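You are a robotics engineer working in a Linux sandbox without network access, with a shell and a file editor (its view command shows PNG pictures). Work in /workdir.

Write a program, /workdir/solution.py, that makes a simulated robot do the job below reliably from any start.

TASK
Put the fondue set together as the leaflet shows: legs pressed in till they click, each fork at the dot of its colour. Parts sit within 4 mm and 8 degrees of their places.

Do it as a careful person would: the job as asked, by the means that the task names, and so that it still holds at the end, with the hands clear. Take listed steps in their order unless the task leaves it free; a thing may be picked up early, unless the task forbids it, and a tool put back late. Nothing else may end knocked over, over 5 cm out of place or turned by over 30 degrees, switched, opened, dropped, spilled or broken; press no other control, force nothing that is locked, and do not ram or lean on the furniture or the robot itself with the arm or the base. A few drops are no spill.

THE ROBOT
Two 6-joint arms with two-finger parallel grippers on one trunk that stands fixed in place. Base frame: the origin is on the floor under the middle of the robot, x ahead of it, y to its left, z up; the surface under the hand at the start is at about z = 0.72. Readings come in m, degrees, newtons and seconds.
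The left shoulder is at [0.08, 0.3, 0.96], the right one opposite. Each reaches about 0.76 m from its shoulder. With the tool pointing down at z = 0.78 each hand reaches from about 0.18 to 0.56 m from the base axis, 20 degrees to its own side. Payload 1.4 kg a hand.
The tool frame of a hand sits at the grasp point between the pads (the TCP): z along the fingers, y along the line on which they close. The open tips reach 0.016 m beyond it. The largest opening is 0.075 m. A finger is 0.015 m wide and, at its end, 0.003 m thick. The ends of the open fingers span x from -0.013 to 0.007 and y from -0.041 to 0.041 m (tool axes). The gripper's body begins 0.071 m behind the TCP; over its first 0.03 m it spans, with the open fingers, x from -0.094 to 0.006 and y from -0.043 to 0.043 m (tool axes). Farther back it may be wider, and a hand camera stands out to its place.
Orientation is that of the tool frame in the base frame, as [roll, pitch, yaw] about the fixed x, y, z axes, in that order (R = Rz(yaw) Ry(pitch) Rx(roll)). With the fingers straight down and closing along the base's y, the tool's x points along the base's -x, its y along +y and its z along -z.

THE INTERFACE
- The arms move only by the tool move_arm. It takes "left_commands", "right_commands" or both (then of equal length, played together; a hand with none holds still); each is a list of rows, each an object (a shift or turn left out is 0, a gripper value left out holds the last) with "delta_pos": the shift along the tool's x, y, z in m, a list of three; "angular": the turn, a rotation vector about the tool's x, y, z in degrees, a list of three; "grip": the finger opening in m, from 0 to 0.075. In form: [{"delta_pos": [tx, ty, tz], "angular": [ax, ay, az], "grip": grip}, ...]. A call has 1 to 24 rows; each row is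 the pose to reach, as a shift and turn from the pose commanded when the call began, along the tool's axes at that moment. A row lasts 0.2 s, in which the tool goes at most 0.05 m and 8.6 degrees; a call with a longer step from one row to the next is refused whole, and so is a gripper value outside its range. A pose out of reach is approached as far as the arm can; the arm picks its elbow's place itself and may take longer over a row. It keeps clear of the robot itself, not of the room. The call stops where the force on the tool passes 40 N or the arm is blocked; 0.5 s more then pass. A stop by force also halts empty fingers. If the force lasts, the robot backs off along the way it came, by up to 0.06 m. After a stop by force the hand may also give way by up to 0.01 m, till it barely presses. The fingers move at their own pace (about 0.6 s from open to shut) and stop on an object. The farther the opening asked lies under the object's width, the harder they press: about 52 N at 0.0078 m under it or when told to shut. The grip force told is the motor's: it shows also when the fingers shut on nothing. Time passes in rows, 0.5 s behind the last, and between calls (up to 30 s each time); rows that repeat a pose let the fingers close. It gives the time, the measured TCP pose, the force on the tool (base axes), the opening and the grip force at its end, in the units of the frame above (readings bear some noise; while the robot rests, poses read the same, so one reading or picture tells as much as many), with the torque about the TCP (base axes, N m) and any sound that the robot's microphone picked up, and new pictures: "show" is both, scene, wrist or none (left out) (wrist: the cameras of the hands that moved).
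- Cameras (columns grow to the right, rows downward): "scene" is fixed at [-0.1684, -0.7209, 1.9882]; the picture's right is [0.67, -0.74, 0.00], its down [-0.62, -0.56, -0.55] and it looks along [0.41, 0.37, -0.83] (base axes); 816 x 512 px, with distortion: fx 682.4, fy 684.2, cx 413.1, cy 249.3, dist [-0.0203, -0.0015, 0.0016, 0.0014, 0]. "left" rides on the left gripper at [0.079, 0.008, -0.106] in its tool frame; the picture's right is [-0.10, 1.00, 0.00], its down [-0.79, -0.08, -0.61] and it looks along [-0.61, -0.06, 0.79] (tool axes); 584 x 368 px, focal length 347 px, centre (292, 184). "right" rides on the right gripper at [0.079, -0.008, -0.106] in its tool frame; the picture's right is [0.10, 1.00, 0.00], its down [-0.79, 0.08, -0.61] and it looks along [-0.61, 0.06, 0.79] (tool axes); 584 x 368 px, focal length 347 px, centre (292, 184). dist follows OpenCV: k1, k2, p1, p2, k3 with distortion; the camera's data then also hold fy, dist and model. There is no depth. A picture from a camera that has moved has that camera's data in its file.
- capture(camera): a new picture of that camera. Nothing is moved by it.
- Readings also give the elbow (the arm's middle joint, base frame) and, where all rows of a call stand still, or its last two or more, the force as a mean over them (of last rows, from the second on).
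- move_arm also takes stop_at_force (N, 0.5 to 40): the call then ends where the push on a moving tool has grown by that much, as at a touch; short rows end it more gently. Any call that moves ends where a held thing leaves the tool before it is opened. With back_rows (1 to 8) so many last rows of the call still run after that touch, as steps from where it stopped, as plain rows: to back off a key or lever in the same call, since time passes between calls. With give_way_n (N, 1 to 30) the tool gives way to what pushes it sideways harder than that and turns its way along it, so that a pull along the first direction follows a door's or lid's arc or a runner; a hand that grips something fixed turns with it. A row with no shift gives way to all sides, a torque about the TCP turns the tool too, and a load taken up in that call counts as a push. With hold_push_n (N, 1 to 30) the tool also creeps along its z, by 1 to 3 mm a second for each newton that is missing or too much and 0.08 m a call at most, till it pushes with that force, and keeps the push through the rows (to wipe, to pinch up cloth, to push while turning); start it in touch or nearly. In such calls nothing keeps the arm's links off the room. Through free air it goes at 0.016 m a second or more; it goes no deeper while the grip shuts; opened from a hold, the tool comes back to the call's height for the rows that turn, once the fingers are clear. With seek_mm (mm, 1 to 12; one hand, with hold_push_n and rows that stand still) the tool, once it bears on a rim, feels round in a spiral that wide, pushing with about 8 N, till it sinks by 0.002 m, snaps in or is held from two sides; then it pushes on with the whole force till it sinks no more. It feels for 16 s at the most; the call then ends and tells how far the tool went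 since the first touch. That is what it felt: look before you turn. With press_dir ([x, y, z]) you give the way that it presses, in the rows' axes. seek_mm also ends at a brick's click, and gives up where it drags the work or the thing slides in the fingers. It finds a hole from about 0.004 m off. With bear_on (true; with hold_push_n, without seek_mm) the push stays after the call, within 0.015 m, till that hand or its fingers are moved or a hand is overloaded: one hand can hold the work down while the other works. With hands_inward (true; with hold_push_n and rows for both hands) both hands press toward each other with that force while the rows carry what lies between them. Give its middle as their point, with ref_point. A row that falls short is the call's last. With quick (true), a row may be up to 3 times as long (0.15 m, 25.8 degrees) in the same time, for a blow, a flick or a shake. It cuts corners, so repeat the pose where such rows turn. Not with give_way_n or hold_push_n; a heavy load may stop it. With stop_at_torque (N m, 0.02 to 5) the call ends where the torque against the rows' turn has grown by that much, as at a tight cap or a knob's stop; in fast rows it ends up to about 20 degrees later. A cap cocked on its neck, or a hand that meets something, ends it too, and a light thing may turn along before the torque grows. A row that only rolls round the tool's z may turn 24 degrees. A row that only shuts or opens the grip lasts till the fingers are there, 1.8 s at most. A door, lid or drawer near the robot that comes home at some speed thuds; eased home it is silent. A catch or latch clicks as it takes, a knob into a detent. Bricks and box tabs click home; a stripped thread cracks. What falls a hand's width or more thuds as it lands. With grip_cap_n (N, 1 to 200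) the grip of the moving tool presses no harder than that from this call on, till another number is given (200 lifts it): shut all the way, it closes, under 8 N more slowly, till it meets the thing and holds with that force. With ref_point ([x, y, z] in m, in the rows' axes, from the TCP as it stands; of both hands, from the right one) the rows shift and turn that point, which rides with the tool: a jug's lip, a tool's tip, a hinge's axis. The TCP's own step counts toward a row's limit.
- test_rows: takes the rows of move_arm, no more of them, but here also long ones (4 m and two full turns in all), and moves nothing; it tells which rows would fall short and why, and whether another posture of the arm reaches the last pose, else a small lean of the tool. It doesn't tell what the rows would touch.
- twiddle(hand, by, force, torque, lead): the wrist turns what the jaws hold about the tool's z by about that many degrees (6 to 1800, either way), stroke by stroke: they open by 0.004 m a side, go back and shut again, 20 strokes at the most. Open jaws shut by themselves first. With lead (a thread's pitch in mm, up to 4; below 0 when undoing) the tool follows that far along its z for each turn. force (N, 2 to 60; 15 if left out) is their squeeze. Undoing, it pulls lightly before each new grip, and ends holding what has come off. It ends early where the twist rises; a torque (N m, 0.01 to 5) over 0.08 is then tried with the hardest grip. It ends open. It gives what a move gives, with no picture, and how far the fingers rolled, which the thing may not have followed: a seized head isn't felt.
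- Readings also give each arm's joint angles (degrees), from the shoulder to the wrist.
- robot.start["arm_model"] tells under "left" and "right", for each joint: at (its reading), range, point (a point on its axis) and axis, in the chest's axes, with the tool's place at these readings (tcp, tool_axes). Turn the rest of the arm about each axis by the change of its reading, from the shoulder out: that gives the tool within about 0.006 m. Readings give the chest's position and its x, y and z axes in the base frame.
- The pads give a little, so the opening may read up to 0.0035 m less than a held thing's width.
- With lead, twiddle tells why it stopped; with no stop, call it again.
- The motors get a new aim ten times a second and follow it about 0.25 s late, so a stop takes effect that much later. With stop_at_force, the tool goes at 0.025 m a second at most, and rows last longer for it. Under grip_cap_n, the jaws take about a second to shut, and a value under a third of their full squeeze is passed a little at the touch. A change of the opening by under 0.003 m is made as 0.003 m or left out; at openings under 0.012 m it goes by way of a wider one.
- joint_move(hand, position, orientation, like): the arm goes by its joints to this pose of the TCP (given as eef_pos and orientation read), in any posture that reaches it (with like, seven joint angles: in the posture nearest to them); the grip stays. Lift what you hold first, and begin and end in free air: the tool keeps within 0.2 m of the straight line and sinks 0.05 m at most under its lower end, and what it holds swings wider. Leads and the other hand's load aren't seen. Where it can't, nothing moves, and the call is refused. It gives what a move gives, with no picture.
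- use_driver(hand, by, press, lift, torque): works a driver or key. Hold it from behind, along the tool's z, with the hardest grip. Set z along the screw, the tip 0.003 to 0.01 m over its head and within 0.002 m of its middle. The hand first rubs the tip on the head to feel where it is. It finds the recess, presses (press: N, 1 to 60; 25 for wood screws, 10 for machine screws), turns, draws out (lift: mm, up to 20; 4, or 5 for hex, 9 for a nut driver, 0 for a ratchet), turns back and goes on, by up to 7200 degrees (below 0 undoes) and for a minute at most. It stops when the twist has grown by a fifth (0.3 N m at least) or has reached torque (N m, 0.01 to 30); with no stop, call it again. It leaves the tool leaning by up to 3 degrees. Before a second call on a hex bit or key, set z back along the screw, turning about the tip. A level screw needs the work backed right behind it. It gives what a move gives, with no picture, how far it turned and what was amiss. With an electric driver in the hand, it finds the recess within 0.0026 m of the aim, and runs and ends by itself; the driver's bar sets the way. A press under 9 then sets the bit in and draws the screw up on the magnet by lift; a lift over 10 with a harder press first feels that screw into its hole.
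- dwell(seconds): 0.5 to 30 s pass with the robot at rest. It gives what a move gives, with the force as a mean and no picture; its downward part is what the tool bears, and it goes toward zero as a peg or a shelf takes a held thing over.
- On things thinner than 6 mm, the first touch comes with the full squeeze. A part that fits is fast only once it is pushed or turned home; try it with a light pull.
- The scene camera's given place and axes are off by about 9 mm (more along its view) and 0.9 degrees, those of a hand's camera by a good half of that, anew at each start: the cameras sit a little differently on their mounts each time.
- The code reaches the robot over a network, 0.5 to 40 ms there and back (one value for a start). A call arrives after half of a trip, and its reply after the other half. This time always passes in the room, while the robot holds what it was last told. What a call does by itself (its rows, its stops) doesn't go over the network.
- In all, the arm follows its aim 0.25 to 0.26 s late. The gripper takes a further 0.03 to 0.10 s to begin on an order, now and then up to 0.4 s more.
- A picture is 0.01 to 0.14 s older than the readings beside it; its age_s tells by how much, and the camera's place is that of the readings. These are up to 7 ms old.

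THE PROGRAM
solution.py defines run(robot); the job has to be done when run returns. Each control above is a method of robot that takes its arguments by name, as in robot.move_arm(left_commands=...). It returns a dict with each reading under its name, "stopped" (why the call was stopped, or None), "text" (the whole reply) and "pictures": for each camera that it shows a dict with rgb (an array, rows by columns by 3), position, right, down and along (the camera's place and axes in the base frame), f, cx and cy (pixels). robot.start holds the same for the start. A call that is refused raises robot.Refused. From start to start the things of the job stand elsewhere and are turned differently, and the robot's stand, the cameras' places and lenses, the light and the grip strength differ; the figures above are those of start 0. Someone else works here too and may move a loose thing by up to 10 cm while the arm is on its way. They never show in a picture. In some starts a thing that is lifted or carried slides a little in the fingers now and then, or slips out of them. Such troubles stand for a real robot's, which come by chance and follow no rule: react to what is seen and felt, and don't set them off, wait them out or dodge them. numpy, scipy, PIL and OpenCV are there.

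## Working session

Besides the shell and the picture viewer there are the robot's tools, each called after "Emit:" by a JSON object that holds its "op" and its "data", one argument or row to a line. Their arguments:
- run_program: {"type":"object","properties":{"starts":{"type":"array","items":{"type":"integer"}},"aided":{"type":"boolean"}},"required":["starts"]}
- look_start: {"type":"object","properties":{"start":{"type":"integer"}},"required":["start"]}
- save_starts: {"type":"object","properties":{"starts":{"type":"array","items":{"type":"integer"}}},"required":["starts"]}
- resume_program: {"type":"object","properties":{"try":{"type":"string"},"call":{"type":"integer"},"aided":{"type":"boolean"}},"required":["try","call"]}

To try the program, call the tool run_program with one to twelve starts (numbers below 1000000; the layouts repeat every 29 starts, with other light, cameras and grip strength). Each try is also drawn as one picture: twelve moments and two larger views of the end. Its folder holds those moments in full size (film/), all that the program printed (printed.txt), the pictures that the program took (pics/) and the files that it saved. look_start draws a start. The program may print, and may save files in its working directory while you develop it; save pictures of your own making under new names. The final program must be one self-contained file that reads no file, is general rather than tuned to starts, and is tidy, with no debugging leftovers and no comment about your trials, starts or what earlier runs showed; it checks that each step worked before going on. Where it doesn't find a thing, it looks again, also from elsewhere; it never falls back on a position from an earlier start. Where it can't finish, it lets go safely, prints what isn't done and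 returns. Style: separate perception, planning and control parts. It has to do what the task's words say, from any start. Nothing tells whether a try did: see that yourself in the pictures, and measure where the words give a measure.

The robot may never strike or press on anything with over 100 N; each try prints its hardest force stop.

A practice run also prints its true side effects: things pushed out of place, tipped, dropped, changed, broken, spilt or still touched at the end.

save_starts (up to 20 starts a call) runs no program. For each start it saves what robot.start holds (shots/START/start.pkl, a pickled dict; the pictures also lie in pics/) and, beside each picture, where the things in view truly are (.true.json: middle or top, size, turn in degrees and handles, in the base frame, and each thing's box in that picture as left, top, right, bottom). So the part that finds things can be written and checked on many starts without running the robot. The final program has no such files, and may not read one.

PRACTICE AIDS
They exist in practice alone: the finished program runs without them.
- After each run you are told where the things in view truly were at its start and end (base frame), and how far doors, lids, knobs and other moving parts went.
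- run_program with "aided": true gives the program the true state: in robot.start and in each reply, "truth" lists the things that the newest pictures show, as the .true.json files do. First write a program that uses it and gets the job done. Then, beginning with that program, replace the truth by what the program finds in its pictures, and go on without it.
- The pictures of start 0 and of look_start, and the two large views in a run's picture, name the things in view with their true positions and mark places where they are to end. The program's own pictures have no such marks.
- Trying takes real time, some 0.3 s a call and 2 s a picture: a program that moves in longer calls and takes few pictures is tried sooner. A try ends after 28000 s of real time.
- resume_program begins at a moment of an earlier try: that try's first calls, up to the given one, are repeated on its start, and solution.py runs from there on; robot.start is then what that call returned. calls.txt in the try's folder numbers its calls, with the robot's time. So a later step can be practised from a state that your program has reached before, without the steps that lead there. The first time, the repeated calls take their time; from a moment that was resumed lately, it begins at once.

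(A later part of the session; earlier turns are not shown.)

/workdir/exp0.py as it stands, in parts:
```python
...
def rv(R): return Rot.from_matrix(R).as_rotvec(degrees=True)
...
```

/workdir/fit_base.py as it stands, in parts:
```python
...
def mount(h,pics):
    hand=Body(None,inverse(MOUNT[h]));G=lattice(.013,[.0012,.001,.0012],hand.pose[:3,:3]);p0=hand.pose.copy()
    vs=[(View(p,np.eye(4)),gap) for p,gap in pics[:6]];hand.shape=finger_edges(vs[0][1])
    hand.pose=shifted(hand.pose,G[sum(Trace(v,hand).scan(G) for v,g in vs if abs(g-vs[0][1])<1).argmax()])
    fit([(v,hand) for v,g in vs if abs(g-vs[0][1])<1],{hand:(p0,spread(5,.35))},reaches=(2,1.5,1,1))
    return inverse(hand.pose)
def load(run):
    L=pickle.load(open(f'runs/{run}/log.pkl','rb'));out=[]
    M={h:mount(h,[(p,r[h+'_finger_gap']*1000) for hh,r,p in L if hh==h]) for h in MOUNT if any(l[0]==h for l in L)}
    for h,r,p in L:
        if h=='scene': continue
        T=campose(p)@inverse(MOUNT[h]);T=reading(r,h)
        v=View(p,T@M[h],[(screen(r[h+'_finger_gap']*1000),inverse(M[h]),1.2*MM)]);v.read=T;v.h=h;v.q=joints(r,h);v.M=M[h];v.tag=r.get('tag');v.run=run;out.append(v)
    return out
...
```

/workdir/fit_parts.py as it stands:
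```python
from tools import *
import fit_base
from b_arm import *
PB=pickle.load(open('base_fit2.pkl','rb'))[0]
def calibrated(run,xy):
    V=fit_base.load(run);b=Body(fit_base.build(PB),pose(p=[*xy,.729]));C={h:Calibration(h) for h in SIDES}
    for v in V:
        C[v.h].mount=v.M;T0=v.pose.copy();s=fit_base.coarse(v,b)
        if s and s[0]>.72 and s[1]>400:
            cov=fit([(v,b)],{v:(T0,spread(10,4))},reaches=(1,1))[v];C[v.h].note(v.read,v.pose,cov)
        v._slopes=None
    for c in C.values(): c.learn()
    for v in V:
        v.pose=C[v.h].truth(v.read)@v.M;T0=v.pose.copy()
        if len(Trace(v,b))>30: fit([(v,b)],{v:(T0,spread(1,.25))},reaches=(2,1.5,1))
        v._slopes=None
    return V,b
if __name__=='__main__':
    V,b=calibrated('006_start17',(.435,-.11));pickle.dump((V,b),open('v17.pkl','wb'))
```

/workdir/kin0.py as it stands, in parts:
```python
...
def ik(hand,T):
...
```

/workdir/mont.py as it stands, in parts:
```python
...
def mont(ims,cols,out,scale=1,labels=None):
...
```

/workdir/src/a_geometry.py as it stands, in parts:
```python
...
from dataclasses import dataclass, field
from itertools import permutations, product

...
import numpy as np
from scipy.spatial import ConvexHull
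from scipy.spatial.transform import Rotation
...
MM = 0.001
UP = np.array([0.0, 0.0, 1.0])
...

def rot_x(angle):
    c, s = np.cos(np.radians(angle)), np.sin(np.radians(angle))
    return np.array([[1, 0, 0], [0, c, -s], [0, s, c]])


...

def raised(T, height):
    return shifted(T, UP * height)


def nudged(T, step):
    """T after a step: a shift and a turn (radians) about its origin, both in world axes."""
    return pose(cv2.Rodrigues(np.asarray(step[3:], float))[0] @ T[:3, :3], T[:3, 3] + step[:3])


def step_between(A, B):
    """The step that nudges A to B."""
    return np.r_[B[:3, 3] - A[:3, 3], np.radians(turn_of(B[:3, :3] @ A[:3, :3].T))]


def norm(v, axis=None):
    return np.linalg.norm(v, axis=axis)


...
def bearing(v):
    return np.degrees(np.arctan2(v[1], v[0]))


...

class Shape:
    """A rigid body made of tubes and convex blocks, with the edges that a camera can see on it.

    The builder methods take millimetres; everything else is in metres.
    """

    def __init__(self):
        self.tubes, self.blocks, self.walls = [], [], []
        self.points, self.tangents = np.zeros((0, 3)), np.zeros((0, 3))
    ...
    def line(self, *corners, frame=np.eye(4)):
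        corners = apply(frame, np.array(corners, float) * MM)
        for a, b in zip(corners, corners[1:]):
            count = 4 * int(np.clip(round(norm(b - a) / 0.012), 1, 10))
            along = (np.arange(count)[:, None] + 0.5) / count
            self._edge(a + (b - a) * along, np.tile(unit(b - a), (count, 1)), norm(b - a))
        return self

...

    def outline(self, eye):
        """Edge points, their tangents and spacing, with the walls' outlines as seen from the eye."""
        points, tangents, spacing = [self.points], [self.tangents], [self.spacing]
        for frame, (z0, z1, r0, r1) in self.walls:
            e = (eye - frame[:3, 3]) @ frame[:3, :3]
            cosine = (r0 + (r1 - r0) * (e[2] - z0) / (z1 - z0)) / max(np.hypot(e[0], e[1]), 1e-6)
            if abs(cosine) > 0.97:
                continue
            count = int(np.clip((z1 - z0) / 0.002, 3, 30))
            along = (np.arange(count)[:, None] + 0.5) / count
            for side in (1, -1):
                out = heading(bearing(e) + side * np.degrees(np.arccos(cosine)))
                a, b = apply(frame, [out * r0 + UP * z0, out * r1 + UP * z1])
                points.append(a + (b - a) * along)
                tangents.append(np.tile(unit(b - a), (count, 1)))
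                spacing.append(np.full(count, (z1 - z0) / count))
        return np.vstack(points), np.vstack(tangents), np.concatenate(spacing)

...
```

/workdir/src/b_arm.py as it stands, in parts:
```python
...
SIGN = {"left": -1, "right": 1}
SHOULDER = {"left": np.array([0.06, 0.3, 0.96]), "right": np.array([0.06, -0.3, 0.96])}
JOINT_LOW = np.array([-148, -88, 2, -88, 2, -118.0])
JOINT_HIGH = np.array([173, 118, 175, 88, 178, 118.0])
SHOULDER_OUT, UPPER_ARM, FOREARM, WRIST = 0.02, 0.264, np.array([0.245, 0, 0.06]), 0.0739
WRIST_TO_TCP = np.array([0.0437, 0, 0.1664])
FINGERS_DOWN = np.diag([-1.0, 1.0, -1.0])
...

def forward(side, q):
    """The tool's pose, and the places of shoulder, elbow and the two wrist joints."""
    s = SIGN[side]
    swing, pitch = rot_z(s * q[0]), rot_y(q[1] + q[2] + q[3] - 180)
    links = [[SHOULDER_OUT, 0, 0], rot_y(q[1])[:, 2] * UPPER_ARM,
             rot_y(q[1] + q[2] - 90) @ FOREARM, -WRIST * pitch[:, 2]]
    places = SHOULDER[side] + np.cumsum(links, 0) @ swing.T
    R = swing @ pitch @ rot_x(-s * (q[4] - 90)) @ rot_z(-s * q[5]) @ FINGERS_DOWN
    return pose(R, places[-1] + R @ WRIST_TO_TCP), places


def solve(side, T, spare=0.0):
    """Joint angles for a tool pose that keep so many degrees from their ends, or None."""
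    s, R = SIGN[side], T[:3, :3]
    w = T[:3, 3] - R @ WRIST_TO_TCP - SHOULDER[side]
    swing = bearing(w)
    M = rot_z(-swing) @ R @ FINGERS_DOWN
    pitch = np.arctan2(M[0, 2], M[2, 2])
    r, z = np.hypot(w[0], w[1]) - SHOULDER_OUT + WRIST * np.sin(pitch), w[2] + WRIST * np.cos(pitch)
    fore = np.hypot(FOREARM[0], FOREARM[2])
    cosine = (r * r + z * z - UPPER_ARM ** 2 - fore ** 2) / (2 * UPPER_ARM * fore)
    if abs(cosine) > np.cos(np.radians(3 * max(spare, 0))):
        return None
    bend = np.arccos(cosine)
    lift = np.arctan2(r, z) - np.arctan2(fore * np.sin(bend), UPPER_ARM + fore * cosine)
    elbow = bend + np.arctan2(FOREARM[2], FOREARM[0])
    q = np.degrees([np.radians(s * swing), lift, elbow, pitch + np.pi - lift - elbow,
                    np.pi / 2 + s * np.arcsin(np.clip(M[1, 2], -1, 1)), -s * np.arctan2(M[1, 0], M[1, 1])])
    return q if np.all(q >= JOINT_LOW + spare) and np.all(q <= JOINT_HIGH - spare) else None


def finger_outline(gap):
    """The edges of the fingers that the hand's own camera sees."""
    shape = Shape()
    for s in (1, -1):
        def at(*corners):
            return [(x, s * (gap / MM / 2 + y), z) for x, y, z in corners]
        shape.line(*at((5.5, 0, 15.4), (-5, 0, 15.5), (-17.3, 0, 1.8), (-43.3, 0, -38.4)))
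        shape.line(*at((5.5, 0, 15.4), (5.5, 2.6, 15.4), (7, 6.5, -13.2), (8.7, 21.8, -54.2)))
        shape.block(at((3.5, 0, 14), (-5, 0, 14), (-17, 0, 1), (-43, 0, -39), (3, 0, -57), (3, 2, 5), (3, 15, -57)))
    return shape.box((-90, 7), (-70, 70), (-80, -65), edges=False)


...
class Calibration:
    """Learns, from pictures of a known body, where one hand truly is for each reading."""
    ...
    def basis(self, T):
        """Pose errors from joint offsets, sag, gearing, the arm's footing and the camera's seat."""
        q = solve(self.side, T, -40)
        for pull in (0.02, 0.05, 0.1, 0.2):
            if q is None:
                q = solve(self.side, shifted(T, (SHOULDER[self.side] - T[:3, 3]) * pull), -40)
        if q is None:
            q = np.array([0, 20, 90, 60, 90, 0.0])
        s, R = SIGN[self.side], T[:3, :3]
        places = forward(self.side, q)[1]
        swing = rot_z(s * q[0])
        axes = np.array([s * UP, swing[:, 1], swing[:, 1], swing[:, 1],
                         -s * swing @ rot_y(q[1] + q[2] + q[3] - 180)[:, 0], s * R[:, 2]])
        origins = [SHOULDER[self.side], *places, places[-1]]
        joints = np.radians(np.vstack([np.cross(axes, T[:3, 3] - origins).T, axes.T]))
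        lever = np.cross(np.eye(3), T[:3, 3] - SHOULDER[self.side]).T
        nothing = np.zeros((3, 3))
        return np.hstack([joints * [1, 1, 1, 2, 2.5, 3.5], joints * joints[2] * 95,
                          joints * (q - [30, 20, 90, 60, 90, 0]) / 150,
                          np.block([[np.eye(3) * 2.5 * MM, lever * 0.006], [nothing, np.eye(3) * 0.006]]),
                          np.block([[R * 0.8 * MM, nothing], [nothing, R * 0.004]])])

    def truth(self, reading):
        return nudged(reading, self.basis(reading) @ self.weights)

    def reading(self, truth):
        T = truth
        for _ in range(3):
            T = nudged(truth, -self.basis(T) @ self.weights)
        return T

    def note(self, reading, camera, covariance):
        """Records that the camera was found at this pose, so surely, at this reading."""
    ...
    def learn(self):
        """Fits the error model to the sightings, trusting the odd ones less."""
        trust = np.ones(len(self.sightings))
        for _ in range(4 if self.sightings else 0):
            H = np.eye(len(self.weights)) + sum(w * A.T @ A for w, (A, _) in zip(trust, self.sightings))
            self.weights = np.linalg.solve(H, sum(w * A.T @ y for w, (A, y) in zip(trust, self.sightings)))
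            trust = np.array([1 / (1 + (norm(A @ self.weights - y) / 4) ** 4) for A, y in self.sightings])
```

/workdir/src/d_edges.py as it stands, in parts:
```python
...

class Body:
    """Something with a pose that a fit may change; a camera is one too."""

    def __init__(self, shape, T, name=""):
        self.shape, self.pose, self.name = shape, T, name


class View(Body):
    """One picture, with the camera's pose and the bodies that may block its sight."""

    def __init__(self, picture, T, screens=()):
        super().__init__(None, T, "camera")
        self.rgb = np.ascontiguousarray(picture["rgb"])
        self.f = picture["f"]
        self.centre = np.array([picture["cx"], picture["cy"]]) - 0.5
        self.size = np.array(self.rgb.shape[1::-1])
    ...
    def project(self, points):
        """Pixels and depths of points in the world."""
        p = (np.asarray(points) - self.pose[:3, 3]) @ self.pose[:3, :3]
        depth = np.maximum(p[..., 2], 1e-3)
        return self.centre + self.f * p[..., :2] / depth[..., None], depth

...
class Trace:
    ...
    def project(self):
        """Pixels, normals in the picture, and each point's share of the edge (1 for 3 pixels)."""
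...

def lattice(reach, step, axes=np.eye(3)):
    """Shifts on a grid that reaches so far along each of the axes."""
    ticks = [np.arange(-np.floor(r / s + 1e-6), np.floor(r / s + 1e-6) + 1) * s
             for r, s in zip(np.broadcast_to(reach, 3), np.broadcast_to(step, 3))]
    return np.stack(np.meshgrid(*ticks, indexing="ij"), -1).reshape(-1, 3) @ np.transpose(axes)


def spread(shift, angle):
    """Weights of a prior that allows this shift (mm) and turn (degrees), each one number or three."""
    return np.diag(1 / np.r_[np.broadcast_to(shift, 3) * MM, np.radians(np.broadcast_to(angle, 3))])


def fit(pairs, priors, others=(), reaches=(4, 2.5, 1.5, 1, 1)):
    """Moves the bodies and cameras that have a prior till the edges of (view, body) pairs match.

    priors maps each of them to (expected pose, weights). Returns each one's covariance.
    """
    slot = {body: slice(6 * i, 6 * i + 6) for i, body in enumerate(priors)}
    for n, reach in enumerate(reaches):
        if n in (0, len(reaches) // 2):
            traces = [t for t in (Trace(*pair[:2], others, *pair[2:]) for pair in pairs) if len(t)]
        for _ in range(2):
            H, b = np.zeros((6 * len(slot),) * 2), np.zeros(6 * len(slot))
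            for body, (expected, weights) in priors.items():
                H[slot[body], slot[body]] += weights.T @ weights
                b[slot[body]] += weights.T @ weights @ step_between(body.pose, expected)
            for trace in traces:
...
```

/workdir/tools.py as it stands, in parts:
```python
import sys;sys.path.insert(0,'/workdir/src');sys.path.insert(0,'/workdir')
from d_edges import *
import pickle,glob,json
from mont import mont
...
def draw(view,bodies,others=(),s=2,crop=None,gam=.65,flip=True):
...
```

```bash
cd /workdir; cat > t1.py <<'E'
from exp0 import *
np.set_printoptions(precision=2,suppress=True,linewidth=170)
L=pickle.load(open('runs/007_start0/log.pkl','rb'))
for i,(tag,h,C,r) in enumerate(L):
    T=reading(r,h);e=np.r_[(T[:3,3]-C[:3,3])*1000,rv(T[:3,:3]@C[:3,:3].T)]
    if tag in('press','above'): print(tag,round(C[2,3]*1000,1),e,r[h+'_force'])
    elif i<50 or (i>=86 and i<120 and i%2==0) or (i>=172 and i<222 and i%2==0): print(tag,e,ik(h,T)-ik(h,C))
print(L[-1][3]['text'])
E
python3 t1.py
```

```text
go [-2.8  -1.2   0.    0.26 -0.1  -0.05] [-0.04 -0.83  1.18 -0.56 -0.18  0.05]
dwell [-3.   -1.1  -0.2   0.35 -0.06 -0.02] [-0.06 -0.85  1.26 -0.62 -0.28  0.03]
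[0, 0, -1]1 [-1.9  -0.7   0.5   0.35 -0.06 -0.02] [-0.09 -0.64  0.8  -0.38 -0.29  0.01]
[0, 0, -1]1 [-1.9  -0.6   1.4   0.35 -0.06 -0.02] [-0.07 -0.68  0.65 -0.18 -0.28  0.02]
[0, 0, -1]1 [-1.9  -0.5   1.1   0.3   0.03 -0.02] [-0.06 -0.57  0.55 -0.1  -0.28  0.04]
[0, 0, -1]1 [-2.1   0.1   0.5   0.26  0.12  0.08] [ 0.03 -0.42  0.48 -0.07 -0.29  0.03]
[0, 0, -1]1 [-1.8   0.5   1.    0.26  0.12  0.08] [ 0.06 -0.36  0.27  0.07 -0.28  0.06]
[0, 0, -1]1 [-1.8   0.1   1.    0.3   0.03  0.08] [ 0.01 -0.48  0.46 -0.09 -0.29  0.01]
[0, 0, -1]-1 [-1.1   0.9   0.3   0.35 -0.06  0.08] [ 0.07 -0.32  0.4  -0.29 -0.27  0.07]
[0, 0, -1]-1 [-1.    1.3   0.2   0.35 -0.06  0.08] [ 0.12 -0.26  0.33 -0.29 -0.26  0.11]
[0, 0, -1]-1 [-0.4   0.2  -0.2   0.35 -0.06  0.08] [-0.07 -0.23  0.39 -0.38 -0.31 -0.07]
[0, 0, -1]-1 [-0.1   1.3  -0.2   0.39 -0.15  0.08] [ 0.06 -0.16  0.29 -0.45 -0.27  0.05]
[0, 0, -1]-1 [-0.5   1.   -0.9   0.35 -0.06  0.08] [ 0.04 -0.13  0.42 -0.5  -0.28  0.04]
[0, 0, -1]-1 [-0.1   1.8  -0.5   0.35 -0.06  0.08] [ 0.12 -0.    0.14 -0.35 -0.26  0.11]
[0, 0, -1]-1 [-0.1   1.8  -1.5   0.35 -0.06  0.08] [ 0.12  0.05  0.3  -0.56 -0.26  0.11]
[0, 0, -1]-1 [ 0.6   2.    0.1   0.39 -0.15  0.18] [ 0.1   0.03 -0.04 -0.31 -0.29 -0.01]
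[0, 0, -1]1 [ 0.5   1.9   0.8   0.35 -0.06  0.18] [ 0.09  0.05 -0.24 -0.02 -0.29 -0.01]
[0, 0, -1]1 [0.1  1.7  0.5  0.3  0.03 0.18] [ 0.09  0.06 -0.19  0.02 -0.3  -0.01]
[1, 0, 0]1 [-0.6   1.2   0.4   0.3   0.03  0.08] [ 0.07 -0.12  0.08 -0.08 -0.28  0.07]
[1, 0, 0]1 [-0.2   1.6   1.1   0.35 -0.06 -0.02] [ 0.1  -0.13 -0.06 -0.03 -0.24  0.19]
[1, 0, 0]1 [ 0.4   2.1   0.4   0.35 -0.06 -0.02] [ 0.12  0.07 -0.18 -0.11 -0.23  0.21]
[1, 0, 0]1 [ 0.7   1.6   1.    0.43 -0.24 -0.02] [ 0.04 -0.13 -0.02 -0.27 -0.24  0.13]
[1, 0, 0]1 [-0.2   1.6   0.9   0.34 -0.28 -0.05] [ 0.15 -0.29  0.23 -0.35 -0.12  0.23]
[1, 0, 0]1 [-0.5   1.5   0.6   0.3  -0.19 -0.15] [ 0.15 -0.25  0.24 -0.3  -0.09  0.34]
[1, 0, 0]-1 [ 0.5   1.5   0.6   0.3  -0.19 -0.15] [ 0.08 -0.06 -0.03 -0.22 -0.11  0.27]
[1, 0, 0]-1 [ 0.    0.9  -0.6   0.22 -0.01 -0.05] [ 0.03  0.02  0.12 -0.25 -0.16  0.13]
[1, 0, 0]-1 [-0.3   1.   -0.7   0.18  0.08  0.05] [ 0.07  0.07  0.06 -0.14 -0.18  0.06]
[1, 0, 0]-1 [-1.3   0.8  -1.1   0.09  0.26  0.15] [ 0.1   0.06  0.15 -0.03 -0.21  0.01]
[1, 0, 0]-1 [-0.6   0.7  -0.9   0.09  0.26  0.15] [ 0.04  0.17 -0.05  0.07 -0.22 -0.05]
[1, 0, 0]-1 [-1.8   0.3  -2.    0.05  0.35  0.15] [ 0.07  0.06  0.37 -0.13 -0.22 -0.02]
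[1, 0, 0]-1 [-1.1  -0.1  -1.7   0.09  0.26  0.15] [-0.03  0.04  0.32 -0.18 -0.24 -0.12]
[1, 0, 0]-1 [-1.6   0.1  -1.8   0.09  0.26  0.25] [ 0.03 -0.02  0.44 -0.23 -0.25 -0.16]
[1, 0, 0]1 [-0.4   0.8  -0.3   0.22 -0.01  0.25] [ 0.05 -0.08  0.19 -0.22 -0.23 -0.15]
[1, 0, 0]1 [-1.4   0.8  -0.3   0.22 -0.01  0.25] [ 0.12 -0.26  0.45 -0.3  -0.22 -0.08]
[0, 1, 0]1 [-0.6   0.5   0.    0.26 -0.1   0.25] [ 0.03 -0.25  0.37 -0.33 -0.24 -0.17]
[0, 1, 0]1 [-0.6   0.4  -0.7   0.22 -0.01  0.35] [ 0.01 -0.13  0.36 -0.34 -0.27 -0.28]
[0, 1, 0]1 [-0.1   0.7  -0.5   0.26 -0.1   0.45] [ 0.02 -0.11  0.29 -0.39 -0.29 -0.37]
[0, 1, 0]1 [-0.1  -0.3  -0.4   0.3  -0.19  0.45] [-0.11 -0.3   0.55 -0.56 -0.32 -0.5 ]
[0, 1, 0]1 [-0.5   0.5   0.4   0.34 -0.28  0.45] [ 0.02 -0.43  0.55 -0.53 -0.28 -0.37]
[0, 1, 0]1 [-0.3   0.7   0.3   0.3  -0.19  0.35] [ 0.03 -0.28  0.35 -0.39 -0.25 -0.26]
[0, 1, 0]-1 [-0.2   0.9   0.5   0.26 -0.1   0.25] [ 0.05 -0.16  0.13 -0.18 -0.23 -0.15]
[0, 1, 0]-1 [-0.1   1.    0.6   0.22 -0.01  0.15] [ 0.05 -0.05 -0.06 -0.   -0.21 -0.05]
[0, 1, 0]-1 [-0.4   0.6   0.1   0.18  0.08  0.05] [ 0.02 -0.03  0.02 -0.   -0.19  0.02]
[0, 1, 0]-1 [-1.6   0.6  -0.9   0.09  0.26 -0.05] [ 0.1  -0.02  0.23 -0.01 -0.16  0.2 ]
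[0, 1, 0]-1 [-1.5   0.1  -0.8   0.05  0.35 -0.15] [ 0.02  0.03  0.13  0.14 -0.16  0.22]
[0, 1, 0]-1 [-1.2   0.3  -1.    0.05  0.35 -0.25] [ 0.03  0.11  0.05  0.13 -0.13  0.32]
[0, 1, 0]-1 [-1.1   1.2  -1.    0.05  0.35 -0.25] [ 0.14  0.22 -0.1   0.17 -0.1   0.43]
[0, 1, 0]-1 [-0.5   1.4  -1.    0.05  0.35 -0.25] [ 0.13  0.36 -0.29  0.23 -0.1   0.42]
[0, 1, 0]1 [-0.8   1.1  -0.8   0.05  0.35 -0.15] [ 0.11  0.26 -0.2   0.23 -0.14  0.3 ]
[0, 1, 0]1 [-0.7   0.1  -0.7   0.05  0.35 -0.15] [-0.03  0.17 -0.1   0.22 -0.17  0.17]
go [-1.4   0.2  -0.5   0.06  0.21 -0.06] [ 0.05 -0.1   0.18  0.12 -0.07  0.04]
[0, 0, -1]1 [-1.3  -0.2   0.3   0.06  0.21 -0.06] [ 0.09 -0.05 -0.07  0.32 -0.05  0.07]
[0, 0, -1]1 [-0.9  -0.5   0.5  -0.    0.13 -0.06] [ 0.09 -0.03 -0.11  0.24 -0.05  0.07]
[0, 0, -1]1 [-0.3  -0.4   0.2   0.06  0.21  0.04] [ 0.04  0.15 -0.35  0.4  -0.02  0.12]
[0, 0, -1]-1 [-1.2   0.4  -0.8   0.12  0.29  0.04] [ 0.03  0.    0.06  0.24 -0.02  0.11]
[0, 0, -1]-1 [-0.7  -0.1  -1.9   0.06  0.21 -0.06] [ 0.03  0.13  0.17 -0.09 -0.08  0.02]
[0, 0, -1]-1 [-0.4  -0.2  -2.6  -0.    0.13  0.04] [ 0.03  0.14  0.35 -0.39 -0.03  0.11]
[0, 0, -1]-1 [ 0.6  -0.6  -1.3  -0.06  0.05  0.04] [-0.01  0.24 -0.06 -0.18 -0.05  0.07]
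[0, 0, -1]1 [ 0.5  -0.2  -0.9  -0.06  0.05  0.04] [-0.04  0.15 -0.02 -0.13 -0.07  0.05]
[1, 0, 0]1 [-1.3   1.8  -1.6   0.12  0.29  0.14] [-0.09 -0.17  0.51 -0.03 -0.04  0.08]
[1, 0, 0]1 [ 0.6   0.4  -0.1  -0.13 -0.03  0.14] [-0.1  -0.02  0.1  -0.18 -0.04  0.08]
[1, 0, 0]1 [ 0.2  -0.7  -0.8  -0.13 -0.03  0.14] [ 0.05  0.08  0.1  -0.29  0.04  0.2 ]
[1, 0, 0]-1 [ 1.6  -1.    0.2  -0.18 -0.24  0.1 ] [-0.01  0.17 -0.19 -0.29  0.05  0.08]
[1, 0, 0]-1 [ 0.5  -0.3  -1.8   0.12  0.16 -0.  ] [-0.01  0.36 -0.21  0.05 -0.   -0.01]
[1, 0, 0]-1 [ 0.6   0.2  -0.1   0.06  0.08 -0.  ] [-0.07  0.16 -0.26  0.2  -0.04 -0.06]
[1, 0, 0]-1 [ 0.1   1.9  -2.3   0.25  0.31 -0.1 ] [-0.22  0.17  0.12  0.12 -0.18 -0.27]
[1, 0, 0]1 [-0.6   0.6  -2.5   0.25  0.31 -0.3 ] [-0.05  0.23  0.07  0.1  -0.2  -0.29]
go [-2.7  -3.2  -1.3   0.09  0.25 -0.35] [-0.23 -0.69  1.11 -0.22  0.01  0.21]
[0, 0, -1]1 [-1.8  -2.6  -1.5   0.05  0.34 -0.35] [-0.2  -0.38  0.67  0.02  0.03  0.23]
[0, 0, -1]1 [-1.1  -2.1  -0.3   0.09  0.25 -0.35] [-0.17 -0.28  0.31  0.16  0.05  0.25]
[0, 0, -1]1 [-0.9  -1.6   0.8   0.09  0.25 -0.25] [-0.14 -0.21 -0.03  0.44 -0.01  0.21]
[0, 0, -1]-1 [-0.7  -1.1  -0.2   0.12  0.16 -0.25] [-0.09 -0.17  0.22  0.06  0.04  0.24]
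[0, 0, -1]-1 [ 0.5   0.    1.6   0.27 -0.21 -0.15] [-0.04 -0.11 -0.01 -0.18 -0.    0.21]
[0, 0, -1]-1 [ 0.   -0.3  -0.2   0.23 -0.12 -0.15] [-0.05 -0.15  0.39 -0.44 -0.01  0.2 ]
[0, 0, -1]-1 [ 0.2   0.1  -0.8   0.23 -0.12 -0.15] [-0.01 -0.07  0.42 -0.55  0.02  0.22]
[0, 0, -1]1 [ 0.6  -0.5   0.    0.23 -0.12 -0.25] [-0.08 -0.05  0.2  -0.36  0.05  0.24]
[1, 0, 0]1 [-0.3  -0.7   0.5   0.23 -0.12 -0.25] [-0.06 -0.26  0.38 -0.32  0.06  0.25]
[1, 0, 0]1 [-0.6  -1.    1.    0.27 -0.22 -0.35] [-0.06 -0.42  0.56 -0.44  0.15  0.31]
[1, 0, 0]1 [ 0.2   0.3   1.    0.31 -0.31 -0.35] [ 0.07 -0.21  0.34 -0.53  0.25  0.38]
[1, 0, 0]-1 [ 1.1  -0.1   1.7   0.31 -0.31 -0.35] [-0.03 -0.06 -0.03 -0.31  0.17  0.33]
[1, 0, 0]-1 [ 1.3   0.   -0.5   0.16  0.06 -0.35] [-0.02  0.28 -0.28 -0.01  0.17  0.33]
[1, 0, 0]-1 [-0.3  -0.5  -1.4   0.09  0.25 -0.25] [-0.03  0.04  0.13  0.03  0.08  0.27]
[1, 0, 0]-1 [ 0.1  -0.3  -2.6   0.01  0.44 -0.15] [-0.06  0.29 -0.08  0.19 -0.02  0.2 ]
[1, 0, 0]1 [-1.   -0.3  -2.9  -0.02  0.53 -0.16] [-0.    0.13  0.15  0.23  0.03  0.23]
[0, 1, 0]1 [-1.4   0.2  -1.5   0.05  0.34  0.05] [ 0.03 -0.06  0.23  0.14 -0.11  0.13]
[0, 1, 0]1 [-1.5   0.7   0.    0.07  0.14  0.16] [ 0.08 -0.19  0.2   0.1  -0.13  0.05]
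[0, 1, 0]1 [ 0.2   1.2   0.9   0.18 -0.14  0.36] [ 0.01  0.   -0.07 -0.13 -0.36 -0.11]
[0, 1, 0]-1 [0.1  0.3  0.2  0.11 0.04 0.26] [-0.07  0.04 -0.11  0.06 -0.34 -0.1 ]
[0, 1, 0]-1 [0.5  0.3  0.2  0.11 0.04 0.06] [-0.04  0.13 -0.22  0.09 -0.15  0.03]
[0, 1, 0]-1 [-0.4   0.1  -1.    0.03  0.23 -0.04] [ 0.01  0.07 -0.    0.13 -0.03  0.12]
[0, 1, 0]-1 [-0.1   0.7  -2.   -0.    0.32 -0.24] [ 0.12  0.26 -0.1   0.15  0.22  0.3 ]
[0, 1, 0]1 [ 0.1  -0.5  -1.    0.03  0.23 -0.34] [-0.02  0.12 -0.08  0.15  0.2   0.28]
above 800.0 [-0.1   0.    1.    0.26 -0.1  -0.36] [0.1, 0.9, 1.7]
press 780.5 [ 0.2   0.7   2.    0.22 -0.01 -0.27] [0.0, 0.6, 0.7]
press 779.0 [ 0.3   1.    1.3   0.22 -0.01 -0.27] [0.5, 0.0, 0.5]
press 777.5 [-0.8   0.1   1.    0.18  0.08 -0.27] [-1.4, -0.4, 0.7]
press 776.0 [-0.8   0.6   0.8   0.22 -0.01 -0.27] [0.1, 0.8, 1.0]
press 774.5 [-0.1   0.1   0.4   0.22 -0.01 -0.37] [0.0, 0.2, 1.1]
press 773.0 [-1.2  -0.6   0.7   0.18  0.08 -0.27] [0.1, 0.9, 1.2]
press 771.5 [-1.4  -0.4  -0.5   0.14  0.17 -0.27] [-0.8, -1.7, 0.4]
press 770.0 [-1.4  -0.6  -0.    0.22 -0.01 -0.27] [-0.2, 0.2, 0.7]
press 768.5 [-1.4  -0.1  -0.6   0.14  0.17 -0.27] [-1.5, -1.5, -0.1]
press 767.0 [-1.4   0.    0.5   0.14  0.17 -0.27] [-2.3, 0.4, 0.8]
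press 765.5 [-1.4  -0.1   0.7   0.22 -0.01 -0.27] [1.0, 0.4, 0.7]
press 764.0 [-0.7  -0.5   0.6   0.18  0.08 -0.37] [-0.9, -1.1, 1.9]
press 762.5 [-1.   -0.5   1.6   0.18  0.08 -0.37] [-0.9, 0.2, 8.2]
press 761.0 [-1.7   0.4   3.3   0.18  0.08 -0.17] [-0.2, -0.4, 9.9]
press 759.5 [-1.8   0.3   4.5   0.14  0.17 -0.27] [-1.6, -0.3, 13.2]
press 758.0 [-1.9  -0.3   5.4   0.05  0.13 -0.28] [-1.0, -1.4, 18.8]
press 756.5 [-2.   -0.4   6.5  -0.04  0.31 -0.28] [-1.6, -1.4, 24.3]
press 755.0 [-2.3  -0.2   7.7  -0.08  0.4  -0.18] [-1.4, -1.2, 28.0]
press 753.5 [-3.   -0.7   7.9  -0.25  0.54 -0.2 ] [-0.3, -0.8, 29.5]
t: 224.6
left_eef_pos: [0.3062, 0.3027, 1.0242]
left_orientation: [179.7, 0.0, 179.9]
left_force: [-0.2, 0.6, 0.0]
left_wrist_torque: [-0.02, 0.0, 0.03]
left_finger_gap: 0.0751
left_grip_force: 0.0
left_joint angles: [-0.3, 4.6, 0.0, 89.7, 85.7, 90.3, -0.5]
left_elbow: [0.101, 0.3001, 1.2228]
right_eef_pos: [0.307, -0.1107, 0.7614]
right_orientation: [180.0, 9.4, -155.2]
right_force: [-0.3, -0.8, 29.5]
right_wrist_torque: [-0.06, 0.16, 0.01]
right_finger_gap: 0.0
right_grip_force: 40.1
right_joint angles: [36.8, 28.3, 0.0, 123.1, 19.3, 91.9, 11.9]
right_elbow: [0.176, -0.2129, 1.192]
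right joints allow a turn about the tool's z of: [110.0, -130.0]
chest position: [-0.0003, -0.0001, 0.96]
chest axes: [[1.0, 0.0, 0.0003], [0.0, 1.0, -0.0001], [-0.0003, 0.0001, 1.0]]
```

```bash
cd /workdir
mkdir -p old; cp -r src old/src1
python3 - <<'E'
s=open('src/a_geometry.py').read()
a=s.index('def rot_x');b=s.index('def raised')
s=s[:a]+'''def _rotation(angle, i, j):
    R = np.tile(np.eye(3), np.shape(angle) + (1, 1))
    R[..., i, i] = R[..., j, j] = np.cos(np.radians(angle))
    R[..., j, i] = np.sin(np.radians(angle))
    R[..., i, j] = -R[..., j, i]
    return R


def rot_x(angle):
    return _rotation(angle, 1, 2)


def rot_y(angle):
    return _rotation(angle, 2, 0)


def rot_z(angle):
    return _rotation(angle, 0, 1)


def pose(R=np.eye(3), p=(0, 0, 0)):
    T = np.zeros(np.broadcast_shapes(np.shape(R)[:-2], np.shape(p)[:-1]) + (4, 4))
    T[..., :3, :3], T[..., :3, 3], T[..., 3, 3] = R, p, 1
    return T


def inverse(T):
    return pose(T[:3, :3].T, -T[:3, :3].T @ T[:3, 3])


def apply(T, points):
    """Points carried by a pose, or by each of a stack of poses."""
    return np.asarray(points) @ np.swapaxes(T[..., :3, :3], -1, -2) + (T[:3, 3] if T.ndim == 2 else T[:, None, :3, 3])


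def shifted(T, shift):
    return pose(T[..., :3, :3], T[..., :3, 3] + shift)


'''+s[b:]
s=s.replace("return np.degrees(np.arctan2(v[1], v[0]))","return np.degrees(np.arctan2(v[..., 1], v[..., 0]))")
s=s.replace('''def norm(v, axis=None):''','''def between(A, B, share):
    return nudged(A, step_between(A, B) * share)


def apart(A, B):
    """The distance and the angle between two poses."""
    step = step_between(A, B)
    return norm(step[:3]), np.degrees(norm(step[3:]))


def norm(v, axis=None):''')
s=s.replace('''class Shape:''','''def lattice(reach, step, axes=np.eye(3)):
    """Shifts on a grid that reaches so far along each of the axes."""
    ticks = [np.arange(-np.floor(r / s + 1e-6), np.floor(r / s + 1e-6) + 1) * s
             for r, s in zip(np.broadcast_to(reach, 3), np.broadcast_to(step, 3))]
    return np.stack(np.meshgrid(*ticks, indexing="ij"), -1).reshape(-1, 3) @ np.transpose(axes)


class Body:
    """Something with a shape and a pose."""

    def __init__(self, shape, T, name=""):
        self.shape, self.pose, self.name = shape, T, name

    def at(self, T):
        return Body(self.shape, T, self.name)

    @property
    def place(self):
        return self.pose[:3, 3]

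    @property
    def middle(self):
        return apply(self.pose, self.shape.bounds.mean(0))


class Shape:''')
s=s.replace('''    def outline(self, eye):''','''    @cached_property
    def skin(self):
        """Points all over the outside of the body."""
        points = []
        for frame, (z0, z1, r0, r1, _, _) in self.tubes:
            for share in np.linspace(0, 1, 2 + int((z1 - z0) / 0.012)):
                r = r0 + (r1 - r0) * share
                a = np.linspace(0, 2 * np.pi, 4 + int(r / 0.0015), endpoint=False)
                ring = np.c_[r * np.cos(a), r * np.sin(a), 0 * a + z0 + (z1 - z0) * share]
                points.append(apply(inverse(frame), ring))
        for _, corners in self.blocks:
            points += [np.linspace(a, b, 2 + int(norm(b - a) / 0.015)) for a, b in combinations(corners, 2)]
        return np.unique(np.vstack(points).round(5), axis=0)

    @cached_property
    def bounds(self):
        return np.array([self.skin.min(0) - MM, self.skin.max(0) + MM])

    def outline(self, eye):''')
s=s.replace("from itertools import permutations, product","from functools import cached_property\nfrom itertools import combinations, permutations, product")
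s=s.replace("from scipy.spatial import ConvexHull","from scipy.sparse.csgraph import dijkstra\nfrom scipy.spatial import ConvexHull")
open('src/a_geometry.py','w').write(s)

s=open('src/d_edges.py').read()
a=s.index('class Body:');b=s.index('class View')
s=s[:a]+s[b:]
a=s.index('def lattice');b=s.index('def spread')
s=s[:a]+s[b:]
open('src/d_edges.py','w').write(s)

s=open('src/b_arm.py').read()
a=s.index('def forward');b=s.index('def finger_outline')
s=s[:a]+'''def forward(side, q):
    """The tool's pose, the places of shoulder, elbow and both wrist joints, and the wrist's axes."""
    s, q = SIGN[side], np.moveaxis(np.asarray(q, float), -1, 0)
    swing = rot_z(s * q[0])
    wrist = swing @ rot_y(q[1] + q[2] + q[3] - 180)
    links = [swing[..., 0] * SHOULDER_OUT, (swing @ rot_y(q[1]))[..., 2] * UPPER_ARM,
             swing @ rot_y(q[1] + q[2] - 90) @ FOREARM, -WRIST * wrist[..., 2]]
    places = SHOULDER[side] + np.cumsum(links, 0)
    R = wrist @ rot_x(-s * (q[4] - 90)) @ rot_z(-s * q[5]) @ FINGERS_DOWN
    return pose(R, places[-1] + R @ WRIST_TO_TCP), places, wrist


def solve(side, T):
    """Joint angles for a tool pose, and the degrees that they have to spare (below zero: out of reach)."""
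    s, R = SIGN[side], T[..., :3, :3]
    w = T[..., :3, 3] - R @ WRIST_TO_TCP - SHOULDER[side]
    swing = bearing(w)
    M = rot_z(-swing) @ R @ FINGERS_DOWN
    pitch = np.arctan2(M[..., 0, 2], M[..., 2, 2])
    r, z = np.hypot(w[..., 0], w[..., 1]) - SHOULDER_OUT + WRIST * np.sin(pitch), w[..., 2] + WRIST * np.cos(pitch)
    fore = np.hypot(FOREARM[0], FOREARM[2])
    cosine = (r * r + z * z - UPPER_ARM ** 2 - fore ** 2) / (2 * UPPER_ARM * fore)
    bend = np.arccos(np.clip(cosine, -1, 1))
    lift = np.arctan2(r, z) - np.arctan2(fore * np.sin(bend), UPPER_ARM + fore * np.cos(bend))
    elbow = bend + np.arctan2(FOREARM[2], FOREARM[0])
    q = np.degrees(np.stack([np.radians(s * swing), lift, elbow, pitch + np.pi - lift - elbow,
                             np.pi / 2 + s * np.arcsin(np.clip(M[..., 1, 2], -1, 1)),
                             -s * np.arctan2(M[..., 1, 0], M[..., 1, 1])], -1))
    slack = np.minimum(q - JOINT_LOW, JOINT_HIGH - q).min(-1)
    return q, np.minimum(slack, (UPPER_ARM + fore - np.hypot(r, z)) / MM + 1.5)


'''+s[b:]
a=s.index('        q = solve(self.side, T, -40)');b=s.index('        origins = ')
s=s[:a]+'''        q = solve(self.side, T)[0]
        s, R = SIGN[self.side], T[:3, :3]
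        _, places, wrist = forward(self.side, q)
        axes = np.array([s * UP, wrist[:, 1], wrist[:, 1], wrist[:, 1], -s * wrist[:, 0], s * R[:, 2]])
'''+s[b:]
open('src/b_arm.py','w').write(s)
E
cat > t1.py <<'E'
from tools import *
L=pickle.load(open('runs/006_start17/log.pkl','rb'));L=[l for l in L if l[0]!='scene']
from fit_parts import *
V,base=pickle.load(open('v17.pkl','rb'))
from kin0 import reading
C=Calibration('right')
for v in V:
    if v.h=='right' and v.tag=='base': C.mount=v.M;C.note(v.read,v.pose,np.eye(6)*1e-9)
C.learn();print(C.mount[:3,3]*1000)
ims=[]
for i in (43,45,49):
    v=V[i];T=C.truth(reading(L[i][1],'right'));s=9;im=draw(v,[],s=s,flip=False,gam=.45)
    def seg(a,b,col):
        p=(v.project(apply(T,np.array([a,b])*MM))[0]+.5)*s
        cv2.line(im,tuple(p[0].astype(int)),tuple(p[1].astype(int)),col,1,cv2.LINE_AA)
    if i<49:
        for z in range(-90,-141,-10): seg((50,-8,z),(100,-8,z),(0,255*(z!=-100),255*(z==-100)))
        for x in range(50,101,10): seg((x,-8,-90),(x,-8,-140),(0,255*(x!=80),255*(x==80)))
    else:
        for z in range(-90,-141,-10): seg((85,-30,z),(85,20,z),(0,255*(z!=-100),255*(z==-100)))
        for y in range(-30,21,10): seg((85,y,-90),(85,y,-140),(0,255*(y!=0),255*(y==0)))
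    px=v.project(apply(T,[.07,0,-.115]))[0]*s;x=int(px[0]-280);y=int(px[1]-250)
    ims.append(np.ascontiguousarray(im[y:y+500,x:x+560][::-1,::-1]))
mont(ims,3,'v/a.png')
E
sed -i 's/^import sys;/import sys;/' tools.py; python3 - <<'E'
import re
s=open('/workdir/tools.py').read()
s=s.replace("import pickle,glob,json","import pickle,glob,json,d_edges\nd_edges.Body=Body")
open('/workdir/tools.py','w').write(s)
E
python3 t1.py
```

```text
[  83.1   -12.11 -116.92]
```

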